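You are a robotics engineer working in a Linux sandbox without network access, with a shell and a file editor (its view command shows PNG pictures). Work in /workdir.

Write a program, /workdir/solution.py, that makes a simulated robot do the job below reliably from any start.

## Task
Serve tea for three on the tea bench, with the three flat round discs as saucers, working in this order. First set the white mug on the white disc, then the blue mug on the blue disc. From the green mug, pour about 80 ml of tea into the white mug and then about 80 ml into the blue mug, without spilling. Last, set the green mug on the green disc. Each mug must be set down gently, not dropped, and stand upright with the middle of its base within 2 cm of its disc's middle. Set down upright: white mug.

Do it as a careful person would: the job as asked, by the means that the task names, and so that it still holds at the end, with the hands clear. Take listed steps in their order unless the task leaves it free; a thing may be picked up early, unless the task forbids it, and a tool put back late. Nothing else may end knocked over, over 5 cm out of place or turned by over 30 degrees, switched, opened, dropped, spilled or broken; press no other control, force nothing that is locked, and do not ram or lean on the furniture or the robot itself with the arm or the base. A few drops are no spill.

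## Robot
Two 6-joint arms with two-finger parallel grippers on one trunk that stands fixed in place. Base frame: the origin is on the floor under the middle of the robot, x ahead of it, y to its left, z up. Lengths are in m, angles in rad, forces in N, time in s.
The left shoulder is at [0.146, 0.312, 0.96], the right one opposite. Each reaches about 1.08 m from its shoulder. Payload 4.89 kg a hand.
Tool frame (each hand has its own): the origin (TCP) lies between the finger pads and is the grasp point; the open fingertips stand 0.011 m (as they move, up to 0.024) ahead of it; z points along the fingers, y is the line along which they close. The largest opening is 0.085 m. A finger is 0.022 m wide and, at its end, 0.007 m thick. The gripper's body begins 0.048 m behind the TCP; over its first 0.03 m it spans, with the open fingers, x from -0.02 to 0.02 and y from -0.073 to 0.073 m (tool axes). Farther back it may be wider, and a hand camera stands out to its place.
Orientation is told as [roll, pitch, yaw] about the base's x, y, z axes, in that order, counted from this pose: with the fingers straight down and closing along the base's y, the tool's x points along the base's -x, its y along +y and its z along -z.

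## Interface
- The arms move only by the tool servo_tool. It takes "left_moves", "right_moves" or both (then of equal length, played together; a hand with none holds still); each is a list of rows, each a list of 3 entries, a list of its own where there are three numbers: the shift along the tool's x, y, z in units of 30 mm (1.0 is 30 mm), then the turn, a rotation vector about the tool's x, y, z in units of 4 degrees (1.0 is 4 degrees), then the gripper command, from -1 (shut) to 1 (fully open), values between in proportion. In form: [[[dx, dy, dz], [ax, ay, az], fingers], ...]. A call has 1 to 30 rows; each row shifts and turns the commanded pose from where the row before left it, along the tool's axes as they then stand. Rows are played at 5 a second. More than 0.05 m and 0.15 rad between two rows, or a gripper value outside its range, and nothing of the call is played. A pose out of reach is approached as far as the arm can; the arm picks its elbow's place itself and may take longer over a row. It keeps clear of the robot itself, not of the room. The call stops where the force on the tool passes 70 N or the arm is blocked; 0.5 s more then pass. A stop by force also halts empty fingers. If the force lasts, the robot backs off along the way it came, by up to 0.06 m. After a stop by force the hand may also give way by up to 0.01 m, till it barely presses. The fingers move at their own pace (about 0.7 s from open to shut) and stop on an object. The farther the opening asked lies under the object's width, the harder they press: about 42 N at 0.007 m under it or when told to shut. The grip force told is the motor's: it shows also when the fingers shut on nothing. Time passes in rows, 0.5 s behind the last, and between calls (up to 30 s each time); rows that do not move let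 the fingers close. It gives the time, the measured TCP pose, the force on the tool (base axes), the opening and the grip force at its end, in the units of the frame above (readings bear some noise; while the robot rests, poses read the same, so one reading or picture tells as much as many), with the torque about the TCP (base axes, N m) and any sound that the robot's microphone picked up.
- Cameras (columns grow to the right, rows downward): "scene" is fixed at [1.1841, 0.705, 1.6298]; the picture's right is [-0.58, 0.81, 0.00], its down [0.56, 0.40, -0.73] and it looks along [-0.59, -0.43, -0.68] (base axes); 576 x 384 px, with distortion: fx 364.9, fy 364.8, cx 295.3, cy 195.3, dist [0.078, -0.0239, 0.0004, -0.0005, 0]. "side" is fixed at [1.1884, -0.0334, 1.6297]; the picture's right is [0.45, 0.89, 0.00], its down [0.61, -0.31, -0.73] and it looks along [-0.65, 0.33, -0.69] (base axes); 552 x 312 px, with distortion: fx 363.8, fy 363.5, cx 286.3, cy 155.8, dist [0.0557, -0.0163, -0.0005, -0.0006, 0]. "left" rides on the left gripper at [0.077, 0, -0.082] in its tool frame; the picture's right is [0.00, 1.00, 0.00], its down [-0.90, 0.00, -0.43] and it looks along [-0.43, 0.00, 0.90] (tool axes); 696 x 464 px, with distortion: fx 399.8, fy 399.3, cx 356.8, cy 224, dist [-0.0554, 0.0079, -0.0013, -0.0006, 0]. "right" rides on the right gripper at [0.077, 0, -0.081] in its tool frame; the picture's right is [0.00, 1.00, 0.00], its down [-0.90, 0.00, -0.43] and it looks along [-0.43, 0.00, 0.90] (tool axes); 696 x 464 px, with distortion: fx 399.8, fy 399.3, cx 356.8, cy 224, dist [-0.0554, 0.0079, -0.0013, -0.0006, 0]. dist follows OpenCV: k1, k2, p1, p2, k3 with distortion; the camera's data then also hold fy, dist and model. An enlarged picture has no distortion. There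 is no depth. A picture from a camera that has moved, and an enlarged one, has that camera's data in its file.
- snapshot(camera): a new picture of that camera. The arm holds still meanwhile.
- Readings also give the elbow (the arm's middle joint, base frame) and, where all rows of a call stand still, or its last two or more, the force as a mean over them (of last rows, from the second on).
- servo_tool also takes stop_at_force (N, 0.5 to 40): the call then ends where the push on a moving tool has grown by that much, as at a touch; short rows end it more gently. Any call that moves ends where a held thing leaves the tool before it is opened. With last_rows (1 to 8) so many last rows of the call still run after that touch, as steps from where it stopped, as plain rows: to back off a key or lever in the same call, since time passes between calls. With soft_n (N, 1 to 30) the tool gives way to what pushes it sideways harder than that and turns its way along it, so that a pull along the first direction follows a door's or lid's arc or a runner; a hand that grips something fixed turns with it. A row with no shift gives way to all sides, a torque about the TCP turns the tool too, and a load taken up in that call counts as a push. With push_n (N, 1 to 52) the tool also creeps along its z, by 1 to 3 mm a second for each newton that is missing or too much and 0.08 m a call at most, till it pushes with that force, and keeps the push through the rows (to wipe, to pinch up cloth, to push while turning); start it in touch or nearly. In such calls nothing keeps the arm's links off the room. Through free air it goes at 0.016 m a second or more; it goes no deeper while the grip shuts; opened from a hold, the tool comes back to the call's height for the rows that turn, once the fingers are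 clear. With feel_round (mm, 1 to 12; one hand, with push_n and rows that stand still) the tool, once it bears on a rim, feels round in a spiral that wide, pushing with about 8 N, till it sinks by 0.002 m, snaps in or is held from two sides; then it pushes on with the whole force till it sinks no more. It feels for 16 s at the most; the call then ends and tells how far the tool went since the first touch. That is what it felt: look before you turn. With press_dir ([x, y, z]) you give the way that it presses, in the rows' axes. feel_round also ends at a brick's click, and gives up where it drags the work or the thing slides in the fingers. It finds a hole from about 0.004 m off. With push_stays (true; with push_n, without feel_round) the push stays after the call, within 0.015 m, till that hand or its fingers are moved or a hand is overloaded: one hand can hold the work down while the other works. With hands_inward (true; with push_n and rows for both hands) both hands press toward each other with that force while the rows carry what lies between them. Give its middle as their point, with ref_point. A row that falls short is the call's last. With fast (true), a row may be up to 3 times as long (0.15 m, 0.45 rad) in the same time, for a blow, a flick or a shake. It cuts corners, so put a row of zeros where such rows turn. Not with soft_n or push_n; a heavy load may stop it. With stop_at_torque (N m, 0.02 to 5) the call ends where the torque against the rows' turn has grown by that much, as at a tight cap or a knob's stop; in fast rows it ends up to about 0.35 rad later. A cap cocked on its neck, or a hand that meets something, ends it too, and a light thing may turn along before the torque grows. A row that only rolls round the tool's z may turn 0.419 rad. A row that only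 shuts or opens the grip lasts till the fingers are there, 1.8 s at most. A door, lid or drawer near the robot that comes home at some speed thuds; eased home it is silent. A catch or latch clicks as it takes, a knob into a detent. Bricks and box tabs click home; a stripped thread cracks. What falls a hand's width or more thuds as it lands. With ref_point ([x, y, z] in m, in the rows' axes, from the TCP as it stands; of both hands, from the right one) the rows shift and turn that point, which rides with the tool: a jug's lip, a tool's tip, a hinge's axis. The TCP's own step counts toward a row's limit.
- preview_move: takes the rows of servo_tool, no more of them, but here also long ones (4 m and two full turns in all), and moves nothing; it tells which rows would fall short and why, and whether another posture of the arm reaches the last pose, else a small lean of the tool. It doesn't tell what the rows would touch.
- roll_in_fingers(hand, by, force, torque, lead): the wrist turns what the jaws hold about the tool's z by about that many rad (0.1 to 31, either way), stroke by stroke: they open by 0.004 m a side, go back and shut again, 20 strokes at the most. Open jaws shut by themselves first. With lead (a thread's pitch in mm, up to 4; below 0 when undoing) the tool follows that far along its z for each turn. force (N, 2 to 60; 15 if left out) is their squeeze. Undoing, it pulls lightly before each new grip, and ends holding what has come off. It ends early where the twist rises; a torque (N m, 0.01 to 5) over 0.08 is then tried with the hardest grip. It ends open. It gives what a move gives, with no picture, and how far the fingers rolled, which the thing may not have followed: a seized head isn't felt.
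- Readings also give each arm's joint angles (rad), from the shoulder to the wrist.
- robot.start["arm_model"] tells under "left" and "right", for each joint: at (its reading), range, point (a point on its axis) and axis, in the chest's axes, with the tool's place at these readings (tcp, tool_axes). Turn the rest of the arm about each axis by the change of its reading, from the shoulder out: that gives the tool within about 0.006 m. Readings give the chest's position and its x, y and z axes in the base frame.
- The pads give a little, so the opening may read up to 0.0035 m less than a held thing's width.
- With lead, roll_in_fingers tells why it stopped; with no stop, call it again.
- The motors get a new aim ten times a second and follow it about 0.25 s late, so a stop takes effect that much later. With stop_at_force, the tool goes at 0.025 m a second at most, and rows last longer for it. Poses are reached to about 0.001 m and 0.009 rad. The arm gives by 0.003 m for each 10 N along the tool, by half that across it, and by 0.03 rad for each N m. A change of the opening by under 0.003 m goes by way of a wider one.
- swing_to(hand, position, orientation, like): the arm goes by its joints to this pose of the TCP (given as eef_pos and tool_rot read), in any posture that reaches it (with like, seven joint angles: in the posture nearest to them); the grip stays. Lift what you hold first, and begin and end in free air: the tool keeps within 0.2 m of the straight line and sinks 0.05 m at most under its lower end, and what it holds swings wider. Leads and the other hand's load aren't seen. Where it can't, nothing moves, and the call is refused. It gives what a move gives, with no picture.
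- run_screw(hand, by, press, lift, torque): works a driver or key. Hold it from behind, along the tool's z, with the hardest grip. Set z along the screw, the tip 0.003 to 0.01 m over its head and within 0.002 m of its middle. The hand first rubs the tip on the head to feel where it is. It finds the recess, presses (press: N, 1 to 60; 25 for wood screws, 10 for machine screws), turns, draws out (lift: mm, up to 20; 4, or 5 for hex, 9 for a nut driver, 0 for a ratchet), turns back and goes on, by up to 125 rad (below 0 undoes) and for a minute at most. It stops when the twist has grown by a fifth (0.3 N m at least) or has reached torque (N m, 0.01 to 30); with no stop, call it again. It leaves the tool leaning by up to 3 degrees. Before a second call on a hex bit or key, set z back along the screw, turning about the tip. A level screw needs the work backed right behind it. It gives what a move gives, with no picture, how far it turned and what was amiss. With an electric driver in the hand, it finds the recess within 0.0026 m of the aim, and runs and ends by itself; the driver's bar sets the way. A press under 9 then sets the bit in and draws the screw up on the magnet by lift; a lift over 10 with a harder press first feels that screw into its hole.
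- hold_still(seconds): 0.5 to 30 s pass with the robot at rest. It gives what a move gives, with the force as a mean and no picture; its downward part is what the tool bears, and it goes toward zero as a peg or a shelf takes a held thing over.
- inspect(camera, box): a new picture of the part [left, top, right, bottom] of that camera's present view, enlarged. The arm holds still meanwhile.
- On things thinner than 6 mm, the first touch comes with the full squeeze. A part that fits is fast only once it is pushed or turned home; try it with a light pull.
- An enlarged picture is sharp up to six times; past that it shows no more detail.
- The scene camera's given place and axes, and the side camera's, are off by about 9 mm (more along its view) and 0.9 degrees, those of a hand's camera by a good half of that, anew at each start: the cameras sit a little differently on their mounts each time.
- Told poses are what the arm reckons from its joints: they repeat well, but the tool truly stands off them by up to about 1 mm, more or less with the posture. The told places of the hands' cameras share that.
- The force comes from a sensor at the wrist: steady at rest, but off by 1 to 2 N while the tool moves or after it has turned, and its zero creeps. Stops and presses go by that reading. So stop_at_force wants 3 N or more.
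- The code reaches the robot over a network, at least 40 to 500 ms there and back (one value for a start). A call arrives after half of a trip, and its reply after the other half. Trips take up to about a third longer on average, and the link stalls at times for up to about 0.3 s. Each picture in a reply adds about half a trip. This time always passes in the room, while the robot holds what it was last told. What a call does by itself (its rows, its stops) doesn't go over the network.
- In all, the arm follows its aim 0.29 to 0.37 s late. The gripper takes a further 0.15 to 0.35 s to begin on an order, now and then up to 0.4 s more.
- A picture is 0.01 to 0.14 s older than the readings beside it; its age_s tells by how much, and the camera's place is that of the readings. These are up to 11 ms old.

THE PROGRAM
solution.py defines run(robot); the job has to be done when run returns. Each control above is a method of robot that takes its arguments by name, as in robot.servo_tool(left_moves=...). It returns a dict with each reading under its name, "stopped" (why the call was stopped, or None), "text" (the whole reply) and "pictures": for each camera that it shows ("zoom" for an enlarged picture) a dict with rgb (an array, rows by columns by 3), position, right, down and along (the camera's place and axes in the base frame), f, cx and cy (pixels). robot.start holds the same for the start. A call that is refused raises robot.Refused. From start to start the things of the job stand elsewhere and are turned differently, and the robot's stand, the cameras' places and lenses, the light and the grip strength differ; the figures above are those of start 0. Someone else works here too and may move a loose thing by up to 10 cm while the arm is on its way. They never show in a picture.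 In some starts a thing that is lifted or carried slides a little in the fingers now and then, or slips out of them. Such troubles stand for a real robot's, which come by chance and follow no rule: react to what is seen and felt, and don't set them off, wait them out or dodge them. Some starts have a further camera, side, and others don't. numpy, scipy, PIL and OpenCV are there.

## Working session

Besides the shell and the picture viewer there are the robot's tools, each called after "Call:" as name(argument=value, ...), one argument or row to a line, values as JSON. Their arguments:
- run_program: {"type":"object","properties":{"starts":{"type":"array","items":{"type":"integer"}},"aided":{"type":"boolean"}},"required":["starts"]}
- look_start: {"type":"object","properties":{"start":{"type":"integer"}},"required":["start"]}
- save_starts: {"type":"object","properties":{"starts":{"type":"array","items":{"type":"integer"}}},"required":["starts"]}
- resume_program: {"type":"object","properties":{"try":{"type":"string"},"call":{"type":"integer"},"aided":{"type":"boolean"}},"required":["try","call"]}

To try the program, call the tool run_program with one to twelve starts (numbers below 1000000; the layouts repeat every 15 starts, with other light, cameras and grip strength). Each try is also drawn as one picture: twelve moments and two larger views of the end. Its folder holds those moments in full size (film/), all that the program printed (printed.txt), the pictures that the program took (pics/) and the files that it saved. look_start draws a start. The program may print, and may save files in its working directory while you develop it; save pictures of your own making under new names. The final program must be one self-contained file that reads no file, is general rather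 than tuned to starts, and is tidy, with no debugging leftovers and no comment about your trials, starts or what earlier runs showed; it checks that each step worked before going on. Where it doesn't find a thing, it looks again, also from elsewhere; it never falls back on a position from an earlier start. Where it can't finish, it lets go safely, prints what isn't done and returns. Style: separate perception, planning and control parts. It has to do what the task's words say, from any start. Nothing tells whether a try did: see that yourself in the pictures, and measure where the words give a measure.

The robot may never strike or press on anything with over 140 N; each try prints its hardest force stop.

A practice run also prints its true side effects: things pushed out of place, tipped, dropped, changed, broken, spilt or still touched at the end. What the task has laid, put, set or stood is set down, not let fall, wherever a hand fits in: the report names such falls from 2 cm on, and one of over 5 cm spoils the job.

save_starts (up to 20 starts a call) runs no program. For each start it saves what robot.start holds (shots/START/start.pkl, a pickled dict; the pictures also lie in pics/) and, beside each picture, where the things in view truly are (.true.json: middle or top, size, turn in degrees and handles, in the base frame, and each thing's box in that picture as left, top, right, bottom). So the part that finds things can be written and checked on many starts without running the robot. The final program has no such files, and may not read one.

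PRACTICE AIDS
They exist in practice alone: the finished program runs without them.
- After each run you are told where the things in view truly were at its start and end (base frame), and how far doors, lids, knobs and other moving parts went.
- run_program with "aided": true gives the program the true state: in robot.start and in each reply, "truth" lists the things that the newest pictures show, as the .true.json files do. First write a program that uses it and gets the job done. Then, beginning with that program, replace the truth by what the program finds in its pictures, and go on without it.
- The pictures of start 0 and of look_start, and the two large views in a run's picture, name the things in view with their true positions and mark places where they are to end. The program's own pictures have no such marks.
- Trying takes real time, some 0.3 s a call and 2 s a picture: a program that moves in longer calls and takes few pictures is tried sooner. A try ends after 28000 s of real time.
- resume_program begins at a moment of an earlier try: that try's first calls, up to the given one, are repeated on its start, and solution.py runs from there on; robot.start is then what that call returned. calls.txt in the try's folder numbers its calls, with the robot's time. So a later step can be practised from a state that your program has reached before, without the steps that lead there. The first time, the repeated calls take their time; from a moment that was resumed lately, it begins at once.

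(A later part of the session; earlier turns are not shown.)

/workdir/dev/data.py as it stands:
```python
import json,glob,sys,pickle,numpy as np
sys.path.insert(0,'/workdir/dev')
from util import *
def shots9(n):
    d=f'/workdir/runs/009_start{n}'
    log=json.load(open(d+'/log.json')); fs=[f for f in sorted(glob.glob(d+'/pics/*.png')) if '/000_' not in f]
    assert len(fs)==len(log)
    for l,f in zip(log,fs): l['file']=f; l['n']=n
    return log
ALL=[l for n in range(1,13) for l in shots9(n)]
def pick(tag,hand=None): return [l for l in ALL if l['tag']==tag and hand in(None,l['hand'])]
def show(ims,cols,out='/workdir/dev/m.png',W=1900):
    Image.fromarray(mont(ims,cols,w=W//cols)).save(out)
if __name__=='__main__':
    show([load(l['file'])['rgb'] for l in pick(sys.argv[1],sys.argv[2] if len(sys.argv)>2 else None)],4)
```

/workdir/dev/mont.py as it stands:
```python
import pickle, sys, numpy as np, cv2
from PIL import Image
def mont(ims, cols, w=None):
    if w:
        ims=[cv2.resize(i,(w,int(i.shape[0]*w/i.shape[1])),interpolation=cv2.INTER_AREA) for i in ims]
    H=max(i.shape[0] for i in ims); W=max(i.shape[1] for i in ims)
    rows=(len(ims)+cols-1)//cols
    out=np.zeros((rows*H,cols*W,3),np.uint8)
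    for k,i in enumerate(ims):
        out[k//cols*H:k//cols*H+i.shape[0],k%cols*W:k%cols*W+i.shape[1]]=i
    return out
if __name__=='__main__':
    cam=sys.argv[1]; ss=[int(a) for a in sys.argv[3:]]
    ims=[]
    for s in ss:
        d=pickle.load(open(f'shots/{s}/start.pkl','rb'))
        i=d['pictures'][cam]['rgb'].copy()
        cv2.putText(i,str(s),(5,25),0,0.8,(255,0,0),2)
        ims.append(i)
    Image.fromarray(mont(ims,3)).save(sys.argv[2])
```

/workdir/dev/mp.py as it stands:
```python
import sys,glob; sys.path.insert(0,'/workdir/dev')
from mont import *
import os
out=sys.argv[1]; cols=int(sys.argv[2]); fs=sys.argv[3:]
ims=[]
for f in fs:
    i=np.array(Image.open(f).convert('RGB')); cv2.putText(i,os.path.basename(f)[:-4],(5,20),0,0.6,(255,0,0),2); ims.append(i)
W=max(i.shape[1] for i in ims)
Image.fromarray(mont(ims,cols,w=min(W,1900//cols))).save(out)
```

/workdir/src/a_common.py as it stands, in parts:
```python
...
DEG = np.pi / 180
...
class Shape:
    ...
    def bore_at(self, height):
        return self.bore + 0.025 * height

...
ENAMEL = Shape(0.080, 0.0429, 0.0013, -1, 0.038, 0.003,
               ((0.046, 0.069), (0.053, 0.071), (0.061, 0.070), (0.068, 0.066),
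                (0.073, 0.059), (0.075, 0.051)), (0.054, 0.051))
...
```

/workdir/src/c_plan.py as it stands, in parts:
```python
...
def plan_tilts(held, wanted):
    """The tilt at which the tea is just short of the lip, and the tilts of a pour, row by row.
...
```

```bash
cd /workdir && for s in 12 2; do echo == $s; cut -c1-200 runs/010_start$s/log.txt | grep -E "HELD|pour|truth green mug|truth white mug"; done
```

```text
== 12
17 39.6   HELD white [-0.1  0.3 -0.4] [0.3 0.  0.4] tea None
19 43.8   HELD white [ 0.2  0.3 -1.2] [ 0.4 -0.3  0.6] tea None
35 78.2   HELD blue [ 0.2 -0.4  0.9] [0.3 0.2 0.2] tea None
37 81.6   HELD blue [ 0.1 -0.4  1.1] [0.5 0.3 0.3] tea None
52 111.2   HELD green [ 0.5  0.2 -1.3] [-0.  -0.4  0.2] tea 220.7
55 120.1   HELD green [ 0.7  0.2 -1.2] [-0.1 -0.4  0. ] tea 220.7
56 124.3 left serve/pour/follow 14 [0.5863, -0.1077, 1.0192] gap 0.0129 37.4 [-0.4, 0.7, -2.5] 
57 124.3   HELD green [ 0.7  0.2 -1.5] [-0.1 -0.6  0. ] tea 209.1
58 132.5 left serve/pour 28 [0.5824, -0.1039, 0.977] gap 0.0129 37.8 [-0.5, -0.2, -2.2] 
61 136.7   HELD green [ 0.5  0.2 -1.5] [-0.1 -0.4  0. ] tea 143.1
63 141.4   HELD green [ 0.2  0.1 -1.2] [-0.  -0.2  0.1] tea 143.1
64 147.3 left serve/pour/follow 17 [0.616, 0.3261, 1.0181] gap 0.0129 37.4 [-0.2, 1.9, -0.9] 
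65 147.3   HELD green [ 0.7  0.2 -1.5] [-0.  -0.6  0.1] tea 133.7
66 154.5 left serve/pour 29 [0.5996, 0.3312, 0.9596] gap 0.0129 37.2 [0.1, -0.1, -1.8] 
69 158.7   HELD green [ 0.4  0.1 -1.6] [-0.  -0.5  0.1] tea 71.8
71 165.5   HELD green [ 0.1  0.2 -1.7] [-0.  -0.3  0.1] tea 71.8
== 2
29 62.9   HELD white [ 0.7 -0.1  1. ] [0.3 0.3 0.4] tea None
31 67.5   HELD white [ 0.8 -0.   0.6] [0.4 0.3 0.5] tea None
46 93.6   HELD blue [ 2.   0.4 -1. ] [-0.2 -0.3  0. ] tea None
48 97.8   HELD blue [ 1.6  0.3 -0.5] [-0.1 -0.1  0. ] tea None
62 119.5   HELD green [ 0.9 -0.1 -0.3] [0.2 1.6 0.2] tea 222.6
64 126.1   HELD green [ 0.7 -0.2  0.2] [0.2 5.  0.2] tea 222.6
65 129.8 left serve/pour/follow 14 [0.5933, -0.0269, 1.0177] gap 0.0129 26.0 [0.1, 0.6, -3.9] 
66 129.8   HELD green [-0.8 -0.2  1.7] [ 0.2 13.2  0.3] tea 198.5
67 136.4 left serve/pour 28 [0.5912, -0.0242, 0.9723] gap 0.0129 25.7 [0.2, -0.1, -3.0] 
70 140.2   HELD green [-1.5 -0.1  2.2] [ 0.2 15.   0.4] tea 141.2
72 144.1   HELD green [-1.5 -0.1  2.3] [ 0.1 16.4  0.2] tea 142.2
88 167.6   HELD green [ 0.5 -0.1  0.7] [0.1 0.2 0. ] tea 142.2
90 173.0   HELD green [ 0.5 -0.1  0.8] [0.2 0.4 0.2] tea 144.1
91 177.4 left serve/pour/follow 17 [0.5568, 0.2197, 1.0176] gap 0.0129 25.5 [0.2, 0.7, -2.9] 
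92 177.4   HELD green [ 0.8 -0.1  0.1] [0.2 0.2 0.3] tea 130.8
93 184.2 left serve/pour 29 [0.5396, 0.226, 0.9633] gap 0.0129 25.8 [0.3, 0.0, -2.4] 
96 188.0   HELD green [ 0.2 -0.2  0.6] [0.3 1.3 0.3] tea 77.4
98 189.6   HELD green [ 0.2 -0.1  0.7] [0.3 1.3 0.3] tea 78.3
99 194.6 left serve/pour/follow 20 [0.5692, 0.2151, 1.0255] gap 0.0129 25.7 [-0.1, 0.9, -1.9] 
100 194.6   HELD green [ 0.5 -0.1  0.1] [0.2 1.  0.2] tea 43.1
101 200.4 left serve/pour 24 [0.5397, 0.2263, 0.9624] gap 0.0129 25.7 [0.9, -0.2, -2.3] 
104 204.2   HELD green [-0.1 -0.2  0.5] [0.4 1.9 0.4] tea 69.9
106 208.9   HELD green [ 0.1 -0.2  0.2] [0.4 1.7 0.4] tea 68.1
```

```bash
cd /workdir && cat runs/010_start4/calls.txt | cut -c1-100 | sed -n 55,100p; cd runs/010_start4/pics && python /workdir/dev/mp.py /workdir/pics/m.png 2 067_left.png 075_left.png 085_left.png 095_left.png
```

```text
55 110.8 s servo_tool
56 112.3 s hold_still
57 114.6 s servo_tool
58 114.7 s snapshot
59 116.3 s servo_tool
60 116.4 s snapshot
61 120.8 s servo_tool
62 120.9 s snapshot
63 126.7 s servo_tool
64 128.2 s hold_still
65 130.6 s servo_tool
66 130.6 s snapshot
67 133.9 s servo_tool
68 133.9 s snapshot
69 138.6 s servo_tool
70 138.6 s snapshot
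71 145.5 s servo_tool
72 147.0 s hold_still
73 149.3 s servo_tool
74 149.4 s snapshot
75 154.2 s servo_tool
76 154.3 s snapshot
77 155.8 s servo_tool
78 158.2 s servo_tool
79 159.7 s servo_tool
80 161.4 s servo_tool
81 161.4 s snapshot
82 163.9 s servo_tool
83 165.6 s servo_tool
84 165.7 s snapshot
85 169.3 s servo_tool
86 169.4 s snapshot
```

View /workdir/pics/m.png

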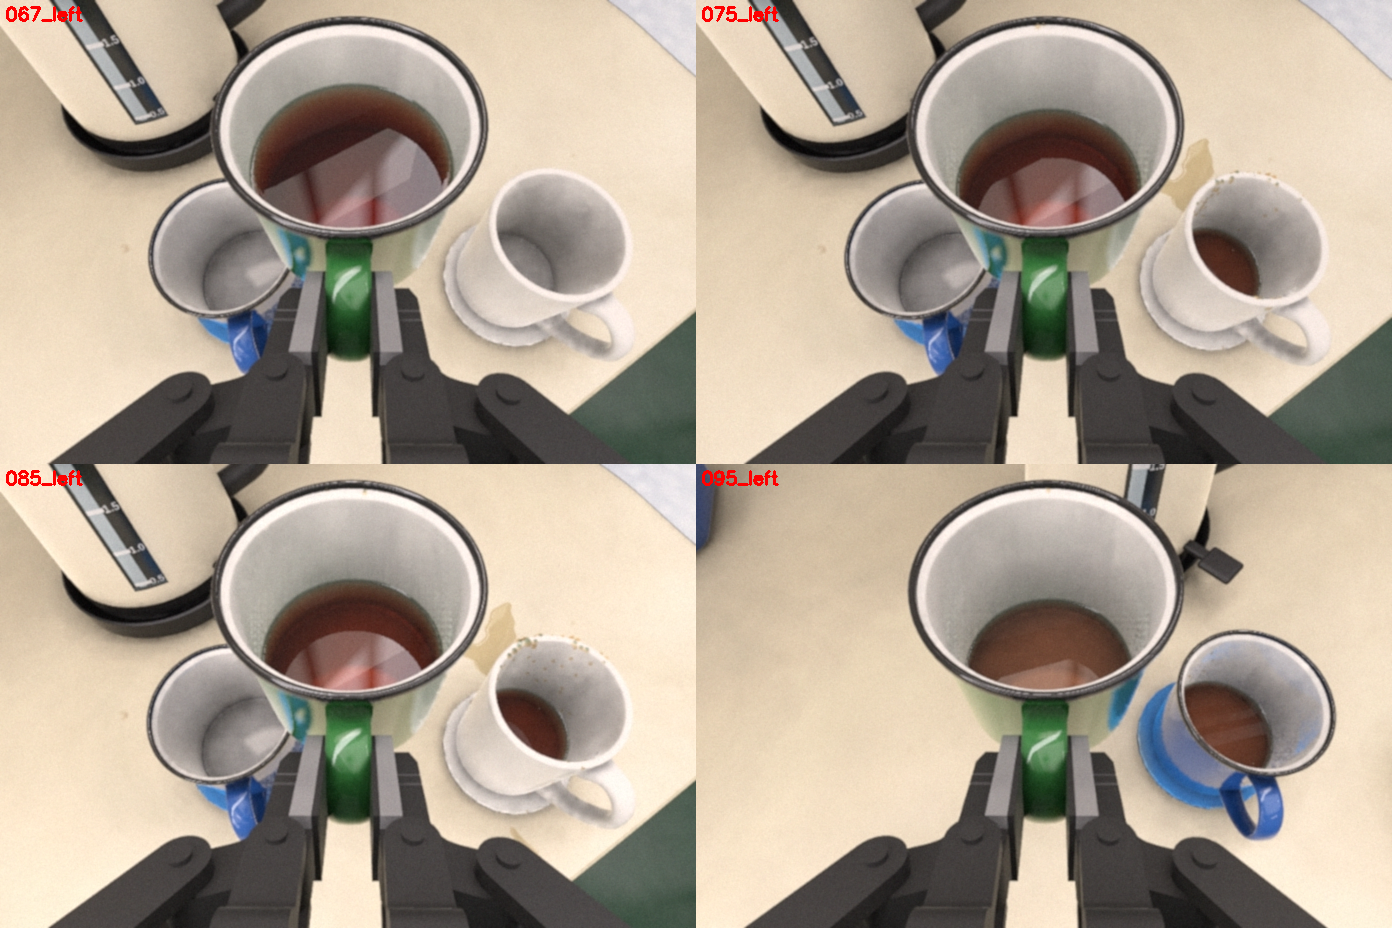

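```bash
cd /workdir && for s in 12 2 8; do ls runs/010_start$s/pics/*.png | xargs -n1 basename | tr '\n' ' '; echo; grep -n LOOK runs/010_start$s/log.txt | cut -d: -f2 | cut -d' ' -f1 | tr '\n' ' '; echo; done; ls runs; ls runs/00[5-8]*/pics | head -120 | grep png | tr '\n' ' '
```

```text
000_left.png 000_right.png 000_scene.png 000_side.png 005_left.png 009_right.png 015_left.png 017_left.png 022_left.png 025_left.png 031_left.png 039_right.png 041_right.png 046_right.png 049_right.png 055_right.png 061_left.png 064_left.png 069_left.png 073_left.png 075_left.png 080_left.png 083_left.png 085_left.png 090_left.png 093_left.png 098_left.png 102_left.png 104_right.png 
4 7 11 13 17 19 24 29 31 35 37 42 46 48 52 55 57 61 63 65 69 71 76 79 81 
000_left.png 000_right.png 000_scene.png 000_side.png 005_left.png 009_right.png 014_left.png 017_left.png 022_left.png 025_right.png 030_left.png 033_left.png 038_left.png 040_left.png 047_left.png 052_left.png 055_left.png 060_left.png 062_left.png 069_left.png 073_left.png 075_left.png 080_left.png 083_left.png 085_left.png 090_left.png 093_left.png 101_left.png 104_left.png 107_left.png 111_left.png 114_left.png 116_left.png 121_left.png 123_left.png 126_left.png 130_left.png 133_left.png 138_left.png 141_left.png 144_right.png 
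4 7 11 13 17 19 23 25 29 31 36 40 42 46 48 53 56 58 62 64 66 70 72 79 82 84 88 90 92 96 98 100 104 106 111 114 116 
000_left.png 000_right.png 000_scene.png 000_side.png 004_left.png 008_right.png 013_left.png 016_left.png 021_left.png 023_left.png 030_left.png 035_left.png 038_left.png 043_left.png 045_left.png 052_left.png 056_left.png 058_left.png 063_left.png 066_left.png 068_left.png 073_left.png 076_left.png 078_left.png 083_left.png 086_left.png 088_left.png 093_left.png 095_left.png 098_left.png 103_left.png 105_left.png 111_left.png 114_left.png 117_right.png 
3 6 10 12 16 18 23 27 29 33 35 40 43 45 49 51 53 57 59 61 65 67 69 73 75 77 81 83 88 91 93 
002_start0
003_start0
004_start0
005_start0
006_start0
007_start0
008_start0
008_start15
009_start1
009_start10
009_start11
009_start12
009_start2
009_start3
009_start4
009_start5
009_start6
009_start7
009_start8
009_start9
010_start12
010_start2
010_start4
010_start8
000_left.png 000_right.png 000_scene.png 000_side.png 004_scene.png 000_left.png 000_right.png 000_scene.png 000_side.png 004_scene.png 000_left.png 000_right.png 000_scene.png 000_side.png 005_left.png 007_left.png 011_left.png 013_left.png 017_left.png 021_left.png 022_zoom.png 024_left.png 025_zoom.png 027_left.png 029_zoom.png 031_left.png 032_zoom.png 033_zoom.png 035_left.png 036_zoom.png 038_left.png 039_zoom.png 042_left.png 043_zoom.png 044_zoom.png 046_left.png 047_zoom.png 049_left.png 050_zoom.png 053_left.png 054_zoom.png 058_left.png 059_zoom.png 000_left.png 000_right.png 000_scene.png 000_side.png 008_left.png 016_zoom.png 018_zoom.png 021_zoom.png 025_left.png 026_zoom.png 000_left.png 000_right.png 
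```

```bash
cd /workdir/runs && python /workdir/dev/mp.py /workdir/pics/m.png 2 010_start12/pics/080_left.png 010_start12/pics/090_left.png 010_start2/pics/090_left.png 010_start2/pics/130_left.png 010_start8/pics/073_left.png 010_start8/pics/103_left.png; grep -E "HELD|LOOK" 010_start8/log.txt | tail -17 | cut -c1-220 | sed 's/np.float64//g'
```

```text
67 132.3   LOOK bench 0.7992 bd[644 224 805] bm[643 222 805] gd[754 506 807] wd[685  56 805] {'green': (220.7)}
67 132.3   HELD green [-2.1 -0.2 -0.4] [0.3 2.6 0.3] tea 129.9
69 137.1   LOOK bench 0.7992 {'green': (220.7)}
69 137.1   HELD green [-1.8 -0.2 -1.1] [0.3 2.2 0.3] tea 117.6
73 148.0   LOOK bench 0.7992 bd[644 223 805] bm[643 222 805] gd[754 506 807] wd[685  56 805] {'blue': (66.2), 'green': (220.7)}
73 148.0   HELD green [-2.3 -0.2 -0.7] [0.3 2.6 0.3] tea 62.5
75 149.9   LOOK bench 0.7992 bd[644 224 805] bm[643 222 805] gd[754 506 807] wd[685  56 805] {'blue': (65.3), 'green': (220.7)}
75 149.9   HELD green [-2.3 -0.2 -0.6] [0.3 2.7 0.3] tea 63.4
77 155.3   LOOK bench 0.7992 {'green': (220.7)}
77 155.3   HELD green [-2.  -0.1 -1.3] [0.2 2.3 0.2] tea 21.0
81 165.3   LOOK bench 0.7992 bd[644 223 805] bm[643 222 805] gd[754 506 807] wd[685  56 805] {'blue': (73.6), 'green': (220.7)}
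81 165.3   HELD green [-2.5 -0.2 -0.8] [0.3 2.7 0.3] tea 55.1
83 169.3   LOOK bench 0.7992 {'green': (220.7)}
83 169.3   HELD green [-2.3 -0.2 -1.2] [0.3 2.5 0.3] tea 52.3
88 176.5   LOOK bench 0.7992 gd[754 504 804] gm[753 506 805] {'green': (54.2)}
91 180.9   LOOK bench 0.7992 bd[644 223 805] bm[643 222 805] gd[754 504 804] gm[753 506 805] wd[685  56 805] {'blue': (77.4), 'green': (51.4)}
93 184.8   LOOK bench 0.7992 gd[754 504 804] wd[685  56 805] wm[686  54 804] {}
```

View /workdir/pics/m.png

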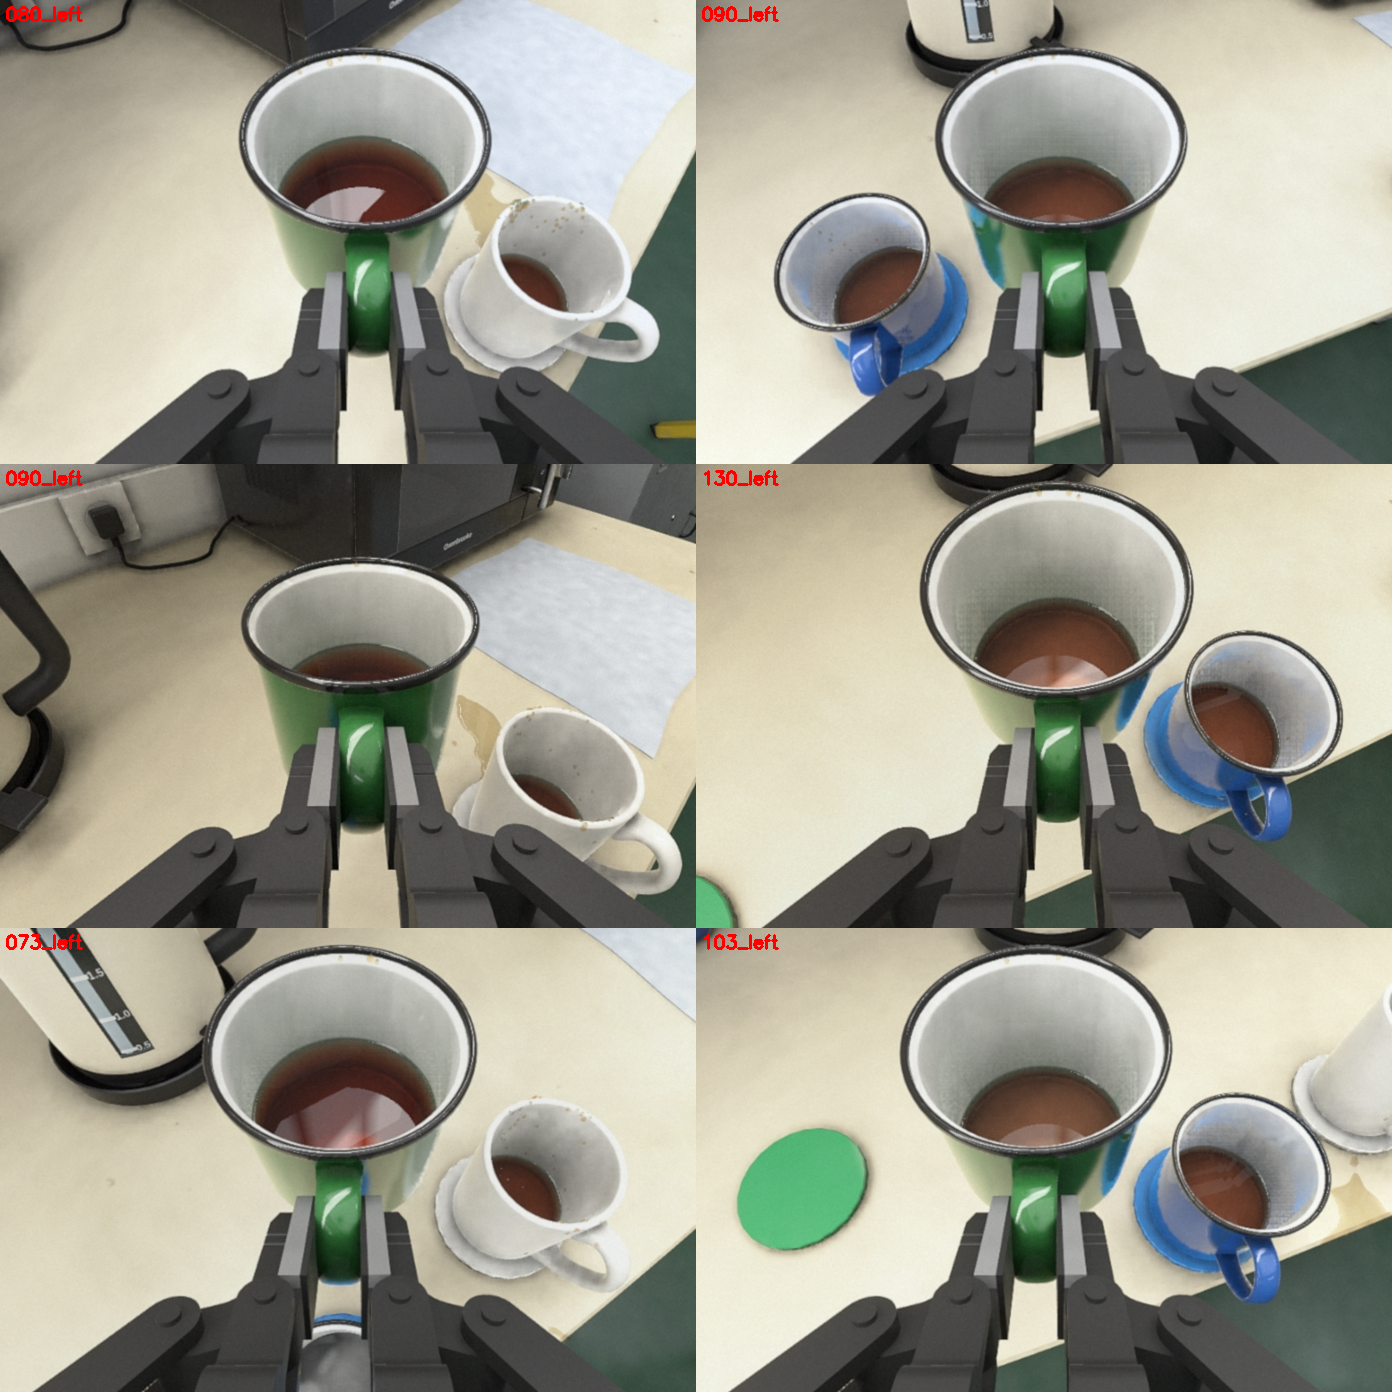

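```bash
cd /workdir/runs && python /workdir/dev/mp.py /workdir/pics/m.png 2 008_start0/pics/016_zoom.png 008_start0/pics/018_zoom.png 008_start0/pics/021_zoom.png 008_start0/pics/026_zoom.png; cat 008_start0/printed.txt | tail -20 | cut -c1-200; cat 008_start0/calls.txt | tail -16; sed -n '/^def run/,$p' 008_start0/solution.py | tail -40
```

```text
free wall 14.9 sim 8.2
grip wall 30.1 sim 14.9
pic wall 32.6 sim 14.9
carry wall 50.6 sim 20.6
F [1.0, -2.19, -0.36]
pic wall 104.5 sim 28.4
tilt wall 132.7 sim 30.8
pic wall 136.2 sim 30.8
hold wall 165.0 sim 33.5
F [1.14, -2.04, 0.66]
back wall 202.7 sim 39.2
2 pics wall 208.5 sim 39.2
5 14.9 s servo_tool
6 14.9 s snapshot
7 17.5 s servo_tool
8 20.6 s servo_tool
9 22.2 s hold_still
10 25.1 s servo_tool
11 28.4 s servo_tool
12 28.5 s inspect
13 30.8 s servo_tool
14 30.9 s inspect
15 33.5 s hold_still
16 33.6 s inspect
17 37.7 s servo_tool
18 39.2 s hold_still
19 39.3 s snapshot
20 39.5 s inspect
def run(robot):
    b=Bot(robot); b.quiet=1; T0=time.time()
    def tm(s): print(s,'wall',round(time.time()-T0,1),'sim',b.last['clock'])
    G=np.array([0.687,0.624,0.8]); B=np.array([0.855,0.477,0.8]); W=np.array([0.815,0.127,0.8])
    def gp(base,head,r,z,lean=50): return base+rot(Z,head)@np.array([-r,0,z]),toolR(head,d(lean))
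    p,R=b.pose('left')
    b.go('left',[([0.55,0.55,1.15],R@rot(Z,-1.2)),([0.6,0.55,1.15],R@rot(Z,-2.4))],ang=0.14)
    b.go('right',[at_cam([0.6,0.1,1.2],toolR(d(40),d(25),False)),at_cam([0.72,0.17,0.96],toolR(d(70),d(55),False))],ang=0.14)
    tm('free')
    p,R=gp(G,0,0.072,0.069)
    b.go('left',[(p-0.06*R[:,2]+0.08*Z,R),(p-0.06*R[:,2],R)])
    b.go('left',[(p,R)],step=0.015)
    b.fingers('left',-1)
    tm('grip')
    robot.snapshot(camera='left'); tm('pic')
    Rg=R; lip=np.array([0.043,0,0.08]); tcp=np.array([-0.072,0,0.069])
    def at(L,tilt):
        M=rot(Y,d(tilt)); return L+M@(tcp-lip),M@Rg
    def lippos(t): return B+np.array([-0.008,0,0.08+0.006+0.035/np.tan(d(max(t,22)))])
    b.go('left',[(p+0.1*Z,R)],step=0.012)
    b.go('left',[at(B+[-0.03,0,0.18],0)],step=0.015)
    tm('carry')
    print('F',robot.hold_still(seconds=1)['left_mean force'])
    b.go('left',[at(lippos(22),22),at(lippos(28),28)],step=0.015,ang=d(3))
    b.go('left',[at(lippos(t),t) for t in range(29,42)],ang=d(1.5))
    zoom(b,'right',B+0.1*Z,0.06); tm('pic')
    b.go('left',[at(lippos(t),t) for t in range(42,50)],ang=d(1.5)); tm('tilt')
    zoom(b,'right',B+0.1*Z,0.06); tm('pic')
    b.last=robot.hold_still(seconds=2); tm('hold')
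    zoom(b,'right',B+0.1*Z,0.06)
    b.go('left',[at(lippos(40),40),at(lippos(30),30),at(lippos(22),22),at(B+[-0.03,0,0.18],0)],step=0.015,ang=d(4))
    b.last=robot.hold_still(seconds=1); print('F',b.last['left_mean force']); tm('back')
    r=robot.snapshot(camera='left'); zoom(b,'scene',B+0.05*Z,0.07); tm('2 pics')
```

View /workdir/pics/m.png

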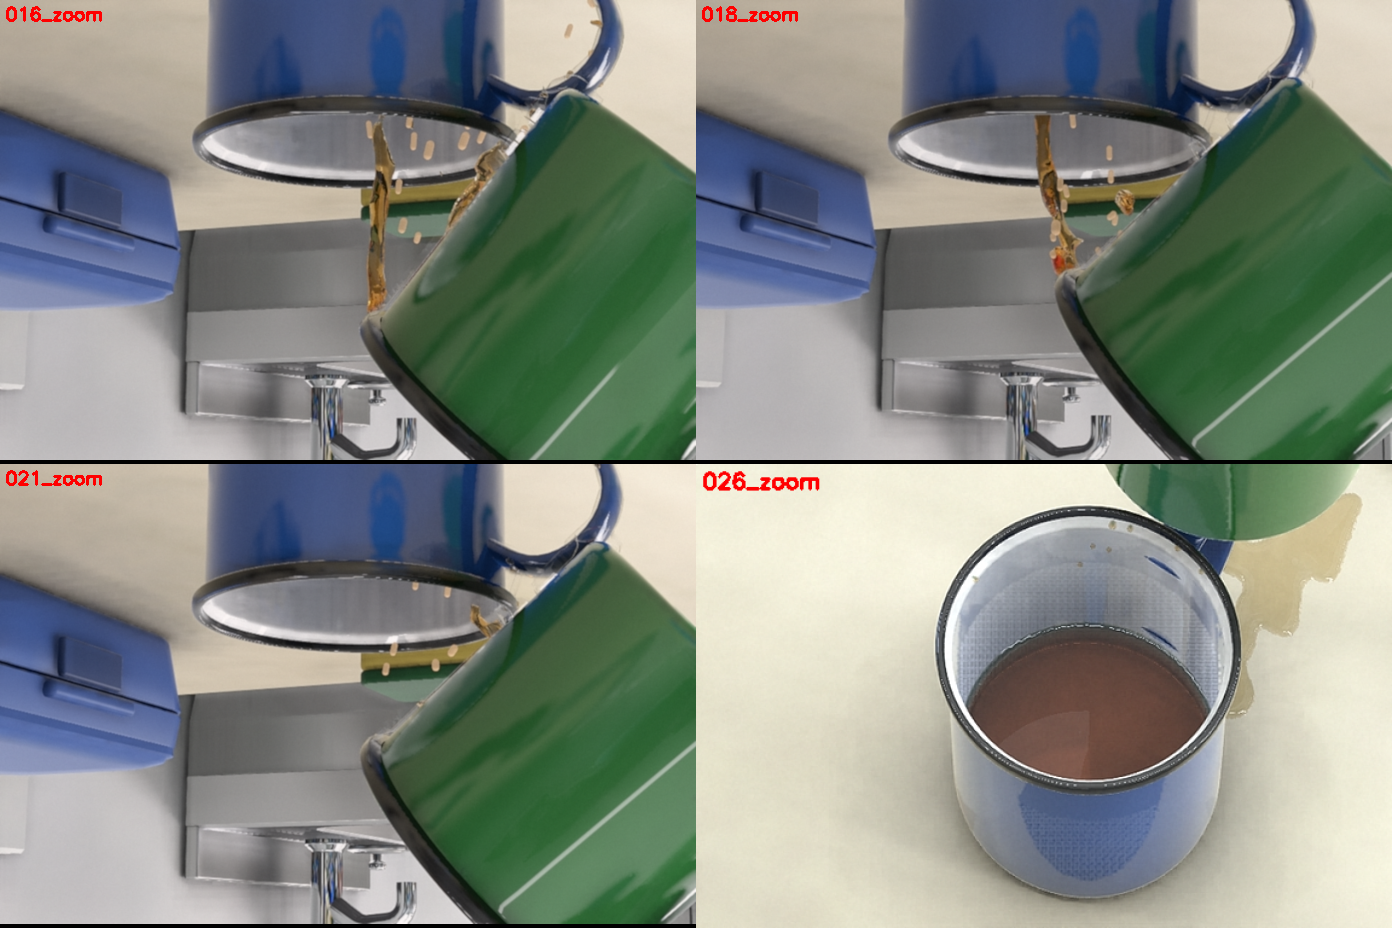

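```bash
cd /workdir && grep -E "HELD|LOOK" runs/010_start8/log.txt | sed -n '/^4[5-9]/,/^67/p' | grep HELD; grep -E "^9[68] .*LOOK" runs/010_start2/log.txt | sed 's/np.float64//g'; cat > dev/weir.py <<'E'
exec(open('/workdir/dev/lib.py').read())
hs,st=np.linspace(ENAMEL.floor,ENAMEL.height,150,endpoint=False,retstep=True); rr=ENAMEL.bore_at(hs)
def V(t,H):
    s=ENAMEL.height+np.asarray(H)[...,None]/np.cos(t)
    w=np.arccos(np.clip((ENAMEL.rim-(s-hs-st/2)/np.tan(max(t,1e-3)))/rr,-1,1))
    return 1e6*st*np.sum(rr**2*(w-np.sin(w)*np.cos(w)),-1)
HH=np.linspace(0,0.016,17)
def sim(held,t0,tilts,K,H0=0,tau=0.1,trace=False,p=0.5):
    dt=0.02; T=np.arange(0,len(tilts)*0.2+0.5,dt); c=np.interp(T,np.arange(len(tilts)+1)*0.2,np.r_[t0,tilts]); t=t0; v=held; tr=[]
    for x in c:
        t+=(x-t)*dt/tau
        H=np.interp(v,V(t,HH),HH); q=1e6*K*max(0,H-H0)**2/max(np.sin(t),.1)**p; v-=q*dt; tr.append((t/DEG,H*1000,q))
    return np.array(tr) if trace else v
D=[(219.7,80,146),(220.7,80,143.1),(222.6,80,142.2),(125.2,80,55.1),(143.1,80,71.8),(144.1,80,77.4),(129.9,80,62.5),(146,21.4,126.1),(63.4,14.7,55.1)]
if __name__=='__main__':
  for H0 in (0,0.001,0.002,0.003):
    for p in (0.5,2):
      best=min((sum((sim(h,*plan_tilts(h,w),K,H0,p=p)-l)**2 for h,w,l in D),K) for K in np.geomspace(0.3,3,20))
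      K=best[1]; print(H0,p,round(K,2),[round(sim(h,*plan_tilts(h,w),K,H0,p=p)-l,1) for h,w,l in D], 'slow',round(sim(220,28*DEG,np.r_[29:42,[41]*4,42:50,[49.4]*14,45,40]*DEG,K,H0,p=p)-149,1))
  print(sim(220,*plan_tilts(220,80),0.7,0.001,trace=True)[::10].round(0).T)
  print(sim(140,*plan_tilts(140,80),0.7,0.001,trace=True)[::10].round(0).T)
E
python dev/weir.py 2>&1 | sed 's/np.float64//g'
```

```text
49 90.9   HELD green [-1.1  0.  -0.6] [ 0.1 -0.1  0.1] tea 220.7
51 97.7   HELD green [-1.2 -0.1 -0.7] [0.2 0.1 0.2] tea 219.7
53 101.7   HELD green [-1.5 -0.1 -0.5] [0.2 1.1 0.2] tea 209.1
57 112.5   HELD green [-1.7 -0.3 -0.6] [0.4 2.  0.3] tea 146.9
59 114.3   HELD green [-1.8 -0.3 -0.6] [0.4 2.  0.4] tea 146.9
61 118.9   HELD green [-1.7 -0.2 -0.8] [0.3 1.9 0.3] tea 136.5
65 128.9   HELD green [-1.9 -0.2 -0.8] [0.4 2.3 0.3] tea 128.0
96 188.0   LOOK bench 0.8005 bd[641 188 807] bm[640 187 807] {'blue': (65.3), 'green': (142.2)}
98 189.6   LOOK bench 0.8005 bd[641 188 806] bm[640 187 807] {'blue': (65.3), 'green': (142.2)}
0 0.5 0.55 [(4.1), (8.0), (10.8), (-5.2), (-2.3), (-6.8), (-7.5), (0.5), (-7.1)] slow -0.8
0 2 0.43 [(1.1), (4.9), (7.6), (-2.8), (-0.6), (-5.1), (-5.2), (-0.3), (-5.9)] slow -3.0
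0.001 0.5 0.79 [(3.2), (7.1), (9.9), (-5.7), (-3.0), (-7.5), (-8.0), (1.6), (-5.9)] slow 1.8
0.001 2 0.62 [(0.8), (4.6), (7.3), (-3.7), (-1.5), (-6.0), (-6.1), (1.0), (-5.0)] slow 0.1
0.002 0.5 1.28 [(1.8), (5.7), (8.5), (-6.3), (-3.9), (-8.4), (-8.7), (2.5), (-4.9)] slow 4.4
0.002 2 0.89 [(1.7), (5.5), (8.2), (-3.5), (-1.3), (-5.8), (-5.9), (2.9), (-3.4)] slow 4.0
0.003 0.5 2.09 [(2.4), (6.3), (9.1), (-5.5), (-3.1), (-7.7), (-7.8), (4.5), (-3.1)] slow 8.3
0.003 2 1.64 [(1.1), (5.0), (7.8), (-4.4), (-2.3), (-6.8), (-6.8), (4.1), (-2.5)] slow 7.5
[[26. 26. 27. 30. 32. 34. 37. 39. 42. 44. 46. 49. 51. 52. 52. 52. 52. 50. 46. 41. 36. 31. 26. 20. 15. 10.  6.  2.  1.  0.  0.]
 [ 0.  0.  0.  0.  0.  0.  1.  3.  5.  7.  8.  9. 10.  9.  8.  7.  6.  4.  0.  0.  0.  0.  0.  0.  0.  0.  0.  0.  0.  0.  0.]
 [ 0.  0.  0.  0.  0.  0.  0.  5. 16. 29. 41. 52. 61. 49. 36. 27. 21.  7.  0.  0.  0.  0.  0.  0.  0.  0.  0.  0.  0.  0.  0.]]
[[38. 38. 40. 42. 45. 47. 50. 52. 54. 57. 59. 62. 64. 66. 67. 67. 67. 67. 65. 60. 53. 46. 40. 33. 26. 20. 13.  7.  3.  1.  0.  0.]
 [ 0.  0.  0.  0.  0.  0.  1.  4.  6.  7.  8.  9.  9. 10.  9.  7.  6.  6.  3.  0.  0.  0.  0.  0.  0.  0.  0.  0.  0.  0.  0.  0.]
 [ 0.  0.  0.  0.  0.  0.  0.  6. 17. 29. 40. 48. 53. 56. 43. 30. 22. 16.  4.  0.  0.  0.  0.  0.  0.  0.  0.  0.  0.  0.  0.  0.]]
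```

```bash
cd /workdir && sed 's/np.float64//g' runs/010_start2/log.txt | cut -c1-170 | sed -n '1,45p' | grep -v "travel/follow"; grep -E "^(5[5-9]|6[0-6]) " runs/010_start2/log.txt | grep -v LOOK | cut -c1-150; nproc; for s in 1 2 3 4 5 6 7 8 9 10 11 12; do echo -n "$s: "; grep -iE "force|grip|gap" runs/009_start$s/printed.txt | head -1 | cut -c1-120; done
```

```text
0 0       truth mug [0.896, -0.041, 0.847] 180.0 0
0 0       truth wear disc [0.671, -0.097, 0.803] -143.0 0
0 0       truth enamel mug [0.864, 0.371, 0.84] 180.0 0
0 0       truth wear disc [0.64, 0.188, 0.803] 175.0 0
0 0       truth enamel mug [0.809, 0.491, 0.84] 180.0 0
0 0       truth wear disc [0.641, 0.584, 0.803] -36.0 0
2 4.3 left search/travel 9 [0.5528, 0.4287, 1.1603] gap 0.0851 0.1 [-0.9, -2.4, 1.4] 
4 6.8   LOOK bench 0.8004 bd[642 188 806] bm[879 372 805] gd[644 584 805] gm[824 491 806] {'green': (214.9)}
5 10.1 right search/travel 6 [0.4289, -0.5175, 1.1496] gap 0.0851 0.1 [-1.0, -1.0, 3.4] 
7 13.7   LOOK bench 0.8004 bd[639 188 806] bm[879 372 805] wd[670 -96 806] wm[914 -41 799] {}
9 21.5 left place/take/travel 16 [0.5643, 0.5595, 1.2197] gap 0.0851 0.0 [1.3, 3.4, -0.1] 
11 26.3   LOOK bench 0.8004 wm[916 -42 800] {}
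12 28.4 left place/take/follow 6 [0.8068, -0.0414, 0.9106] gap 0.0473 0.0 [1.3, 3.0, -0.3] 
12 28.4       truth mug [0.968, -0.014, 0.847] 180.0 0
13 28.4   LOOK bench 0.8004 {}
15 34.4 left search/travel 16 [0.8071, -0.042, 1.1298] gap 0.0851 0.0 [-0.7, -2.6, 0.2] 
17 38.4   LOOK bench 0.8004 bd[639 188 806] bm[879 372 805] gd[644 584 805] gm[824 491 806] {'green': (214.9)}
19 42.2   LOOK bench 0.8004 bd[639 187 806] bm[879 372 805] wd[670 -96 807] wm[985 -13 799] {}
21 49.8 left place/take/travel 16 [0.5651, 0.5598, 1.2224] gap 0.0851 0.0 [1.3, 3.6, -0.2] 
23 54.7   LOOK bench 0.8004 wm[988 -15 800] {}
24 56.7 left place/take/follow 6 [0.8787, -0.0145, 0.9104] gap 0.0473 0.0 [1.4, 3.6, -0.4] 
25 56.7   LOOK bench 0.8004 wm[987 -14 801] {}
26 59.5 left place/take/feel_to 10 [0.9156, -0.0131, 0.8792] gap 0.0473 0.1 [-0.5, -0.3, -0.2] 
27 61.2 left place/take/open_to 1 [0.9157, -0.013, 0.8791] gap 0.014 25.9 [0.0, -0.4, 0.1] 
28 62.9 left place/take/follow 5 [0.9162, -0.0143, 0.8974] gap 0.014 26.1 [-0.4, -0.2, -3.1] 
28 62.9       truth mug [0.968, -0.014, 0.865] 180.0 1
29 62.9   LOOK bench 0.8008 {}
29 62.9   HELD white [ 0.7 -0.1  1. ] [0.3 0.3 0.4] tea None
30 67.5 left place/bring_over/carry/follow 18 [0.5999, -0.0946, 0.8957] gap 0.014 25.8 [-0.2, -0.1, -3.1] 
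30 67.5       truth mug [0.652, -0.094, 0.865] 179.0 1
31 67.5   LOOK bench 0.8008 {}
31 67.5   HELD white [ 0.8 -0.   0.6] [0.4 0.3 0.5] tea None
32 69.0 left place/set_down/follow 3 [0.5995, -0.0955, 0.8986] gap 0.014 25.7 [-0.2, -0.2, -3.0] 
32 69.0       truth mug [0.652, -0.095, 0.867] 179.0 0
33 71.4 left place/set_down/feel_to 10 [0.5989, -0.096, 0.8847] gap 0.014 25.7 [0.9, -0.3, -2.0] stopped in row 9 (left hand): the force on the tool changed by as much as
55 110.7 left serve/take/travel/follow 13 [0.7079, 0.4917, 0.9776] gap 0.0851 0.1 [0.1, -0.6, -0.3] 
57 112.7 left serve/take/follow 6 [0.7087, 0.4907, 0.8939] gap 0.0473 0.1 [0.3, -0.2, 0.3] 
59 115.8 left serve/take/feel_to 11 [0.7512, 0.4907, 0.867] gap 0.0473 0.1 [-0.3, 0.1, 0.0] 
60 117.8 left serve/take/open_to 1 [0.7512, 0.4906, 0.8669] gap 0.0129 26.0 [-0.2, -0.2, 0.0] 
61 119.5 left serve/take/follow 5 [0.7524, 0.4909, 0.8858] gap 0.0129 25.8 [0.0, -0.2, -4.1] 
61 119.5       truth enamel mug [0.809, 0.491, 0.857] 180.0 2
62 119.5   HELD green [ 0.9 -0.1 -0.3] [0.2 1.6 0.2] tea 222.6
63 126.1 left serve/carry/follow 28 [0.696, 0.0379, 0.9904] gap 0.0129 25.4 [0.4, 0.2, -3.7] 
63 126.1       truth enamel mug [0.737, 0.001, 0.961] 138.0 4
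64 126.1   HELD green [ 0.7 -0.2  0.2] [0.2 5.  0.2] tea 222.6
65 129.8 left serve/pour/follow 14 [0.5933, -0.0269, 1.0177] gap 0.0129 26.0 [0.1, 0.6, -3.9] 
65 129.8       truth enamel mug [0.618, -0.05, 0.966] 137.0 34
66 129.8   HELD green [-0.8 -0.2  1.7] [ 0.2 13.2  0.3] tea 198.5
2
1: survey 5.9 aim err [-0.3 -0.1  0.3] 0.12 gap 0.0853 0.0 F [0.9, 2.4, -1.7]
2: survey 4.9 aim err [-0.5  0.5  0.5] 0.11 gap 0.0851 0.1 F [-0.5, -2.9, 0.8]
3: survey 5.2 aim err [-0.4  0.1  0.5] 0.24 gap 0.0852 0.0 F [4.2, 1.2, -4.7]
4: survey 5.1 aim err [-1.1  0.6  0.2] 0.1 gap 0.0852 0.1 F [1.7, 1.0, -2.9]
5: survey 5.3 aim err [-0.4  0.3  0.7] 0.34 gap 0.0851 0.1 F [-3.3, -6.8, -0.9]
6: survey 5.8 aim err [-1.2  0.4  0.6] 0.25 gap 0.0853 0.0 F [1.7, -2.8, -0.7]
7: survey 5.8 aim err [-0.3  0.5 -0. ] 0.27 gap 0.0851 0.0 F [5.3, -6.9, 3.3]
8: survey 5.3 aim err [-0.7 -0.2  0.1] 0.35 gap 0.0852 0.0 F [-4.4, -0.8, -1.0]
9: survey 5.5 aim err [-0.4 -0.4  0.3] 0.09 gap 0.085 0.0 F [1.9, -2.4, -5.2]
10: survey 5.0 aim err [-1.   0.2  0.6] 0.12 gap 0.085 0.0 F [0.0, -0.5, -2.2]
11: survey 5.3 aim err [-0.5  0.6 -0.1] 0.15 gap 0.0852 0.1 F [-0.7, 4.5, 3.6]
12: survey 5.3 aim err [-0.1 -0.1  0.5] 0.22 gap 0.0851 0.2 F [2.3, -2.0, 3.7]
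```

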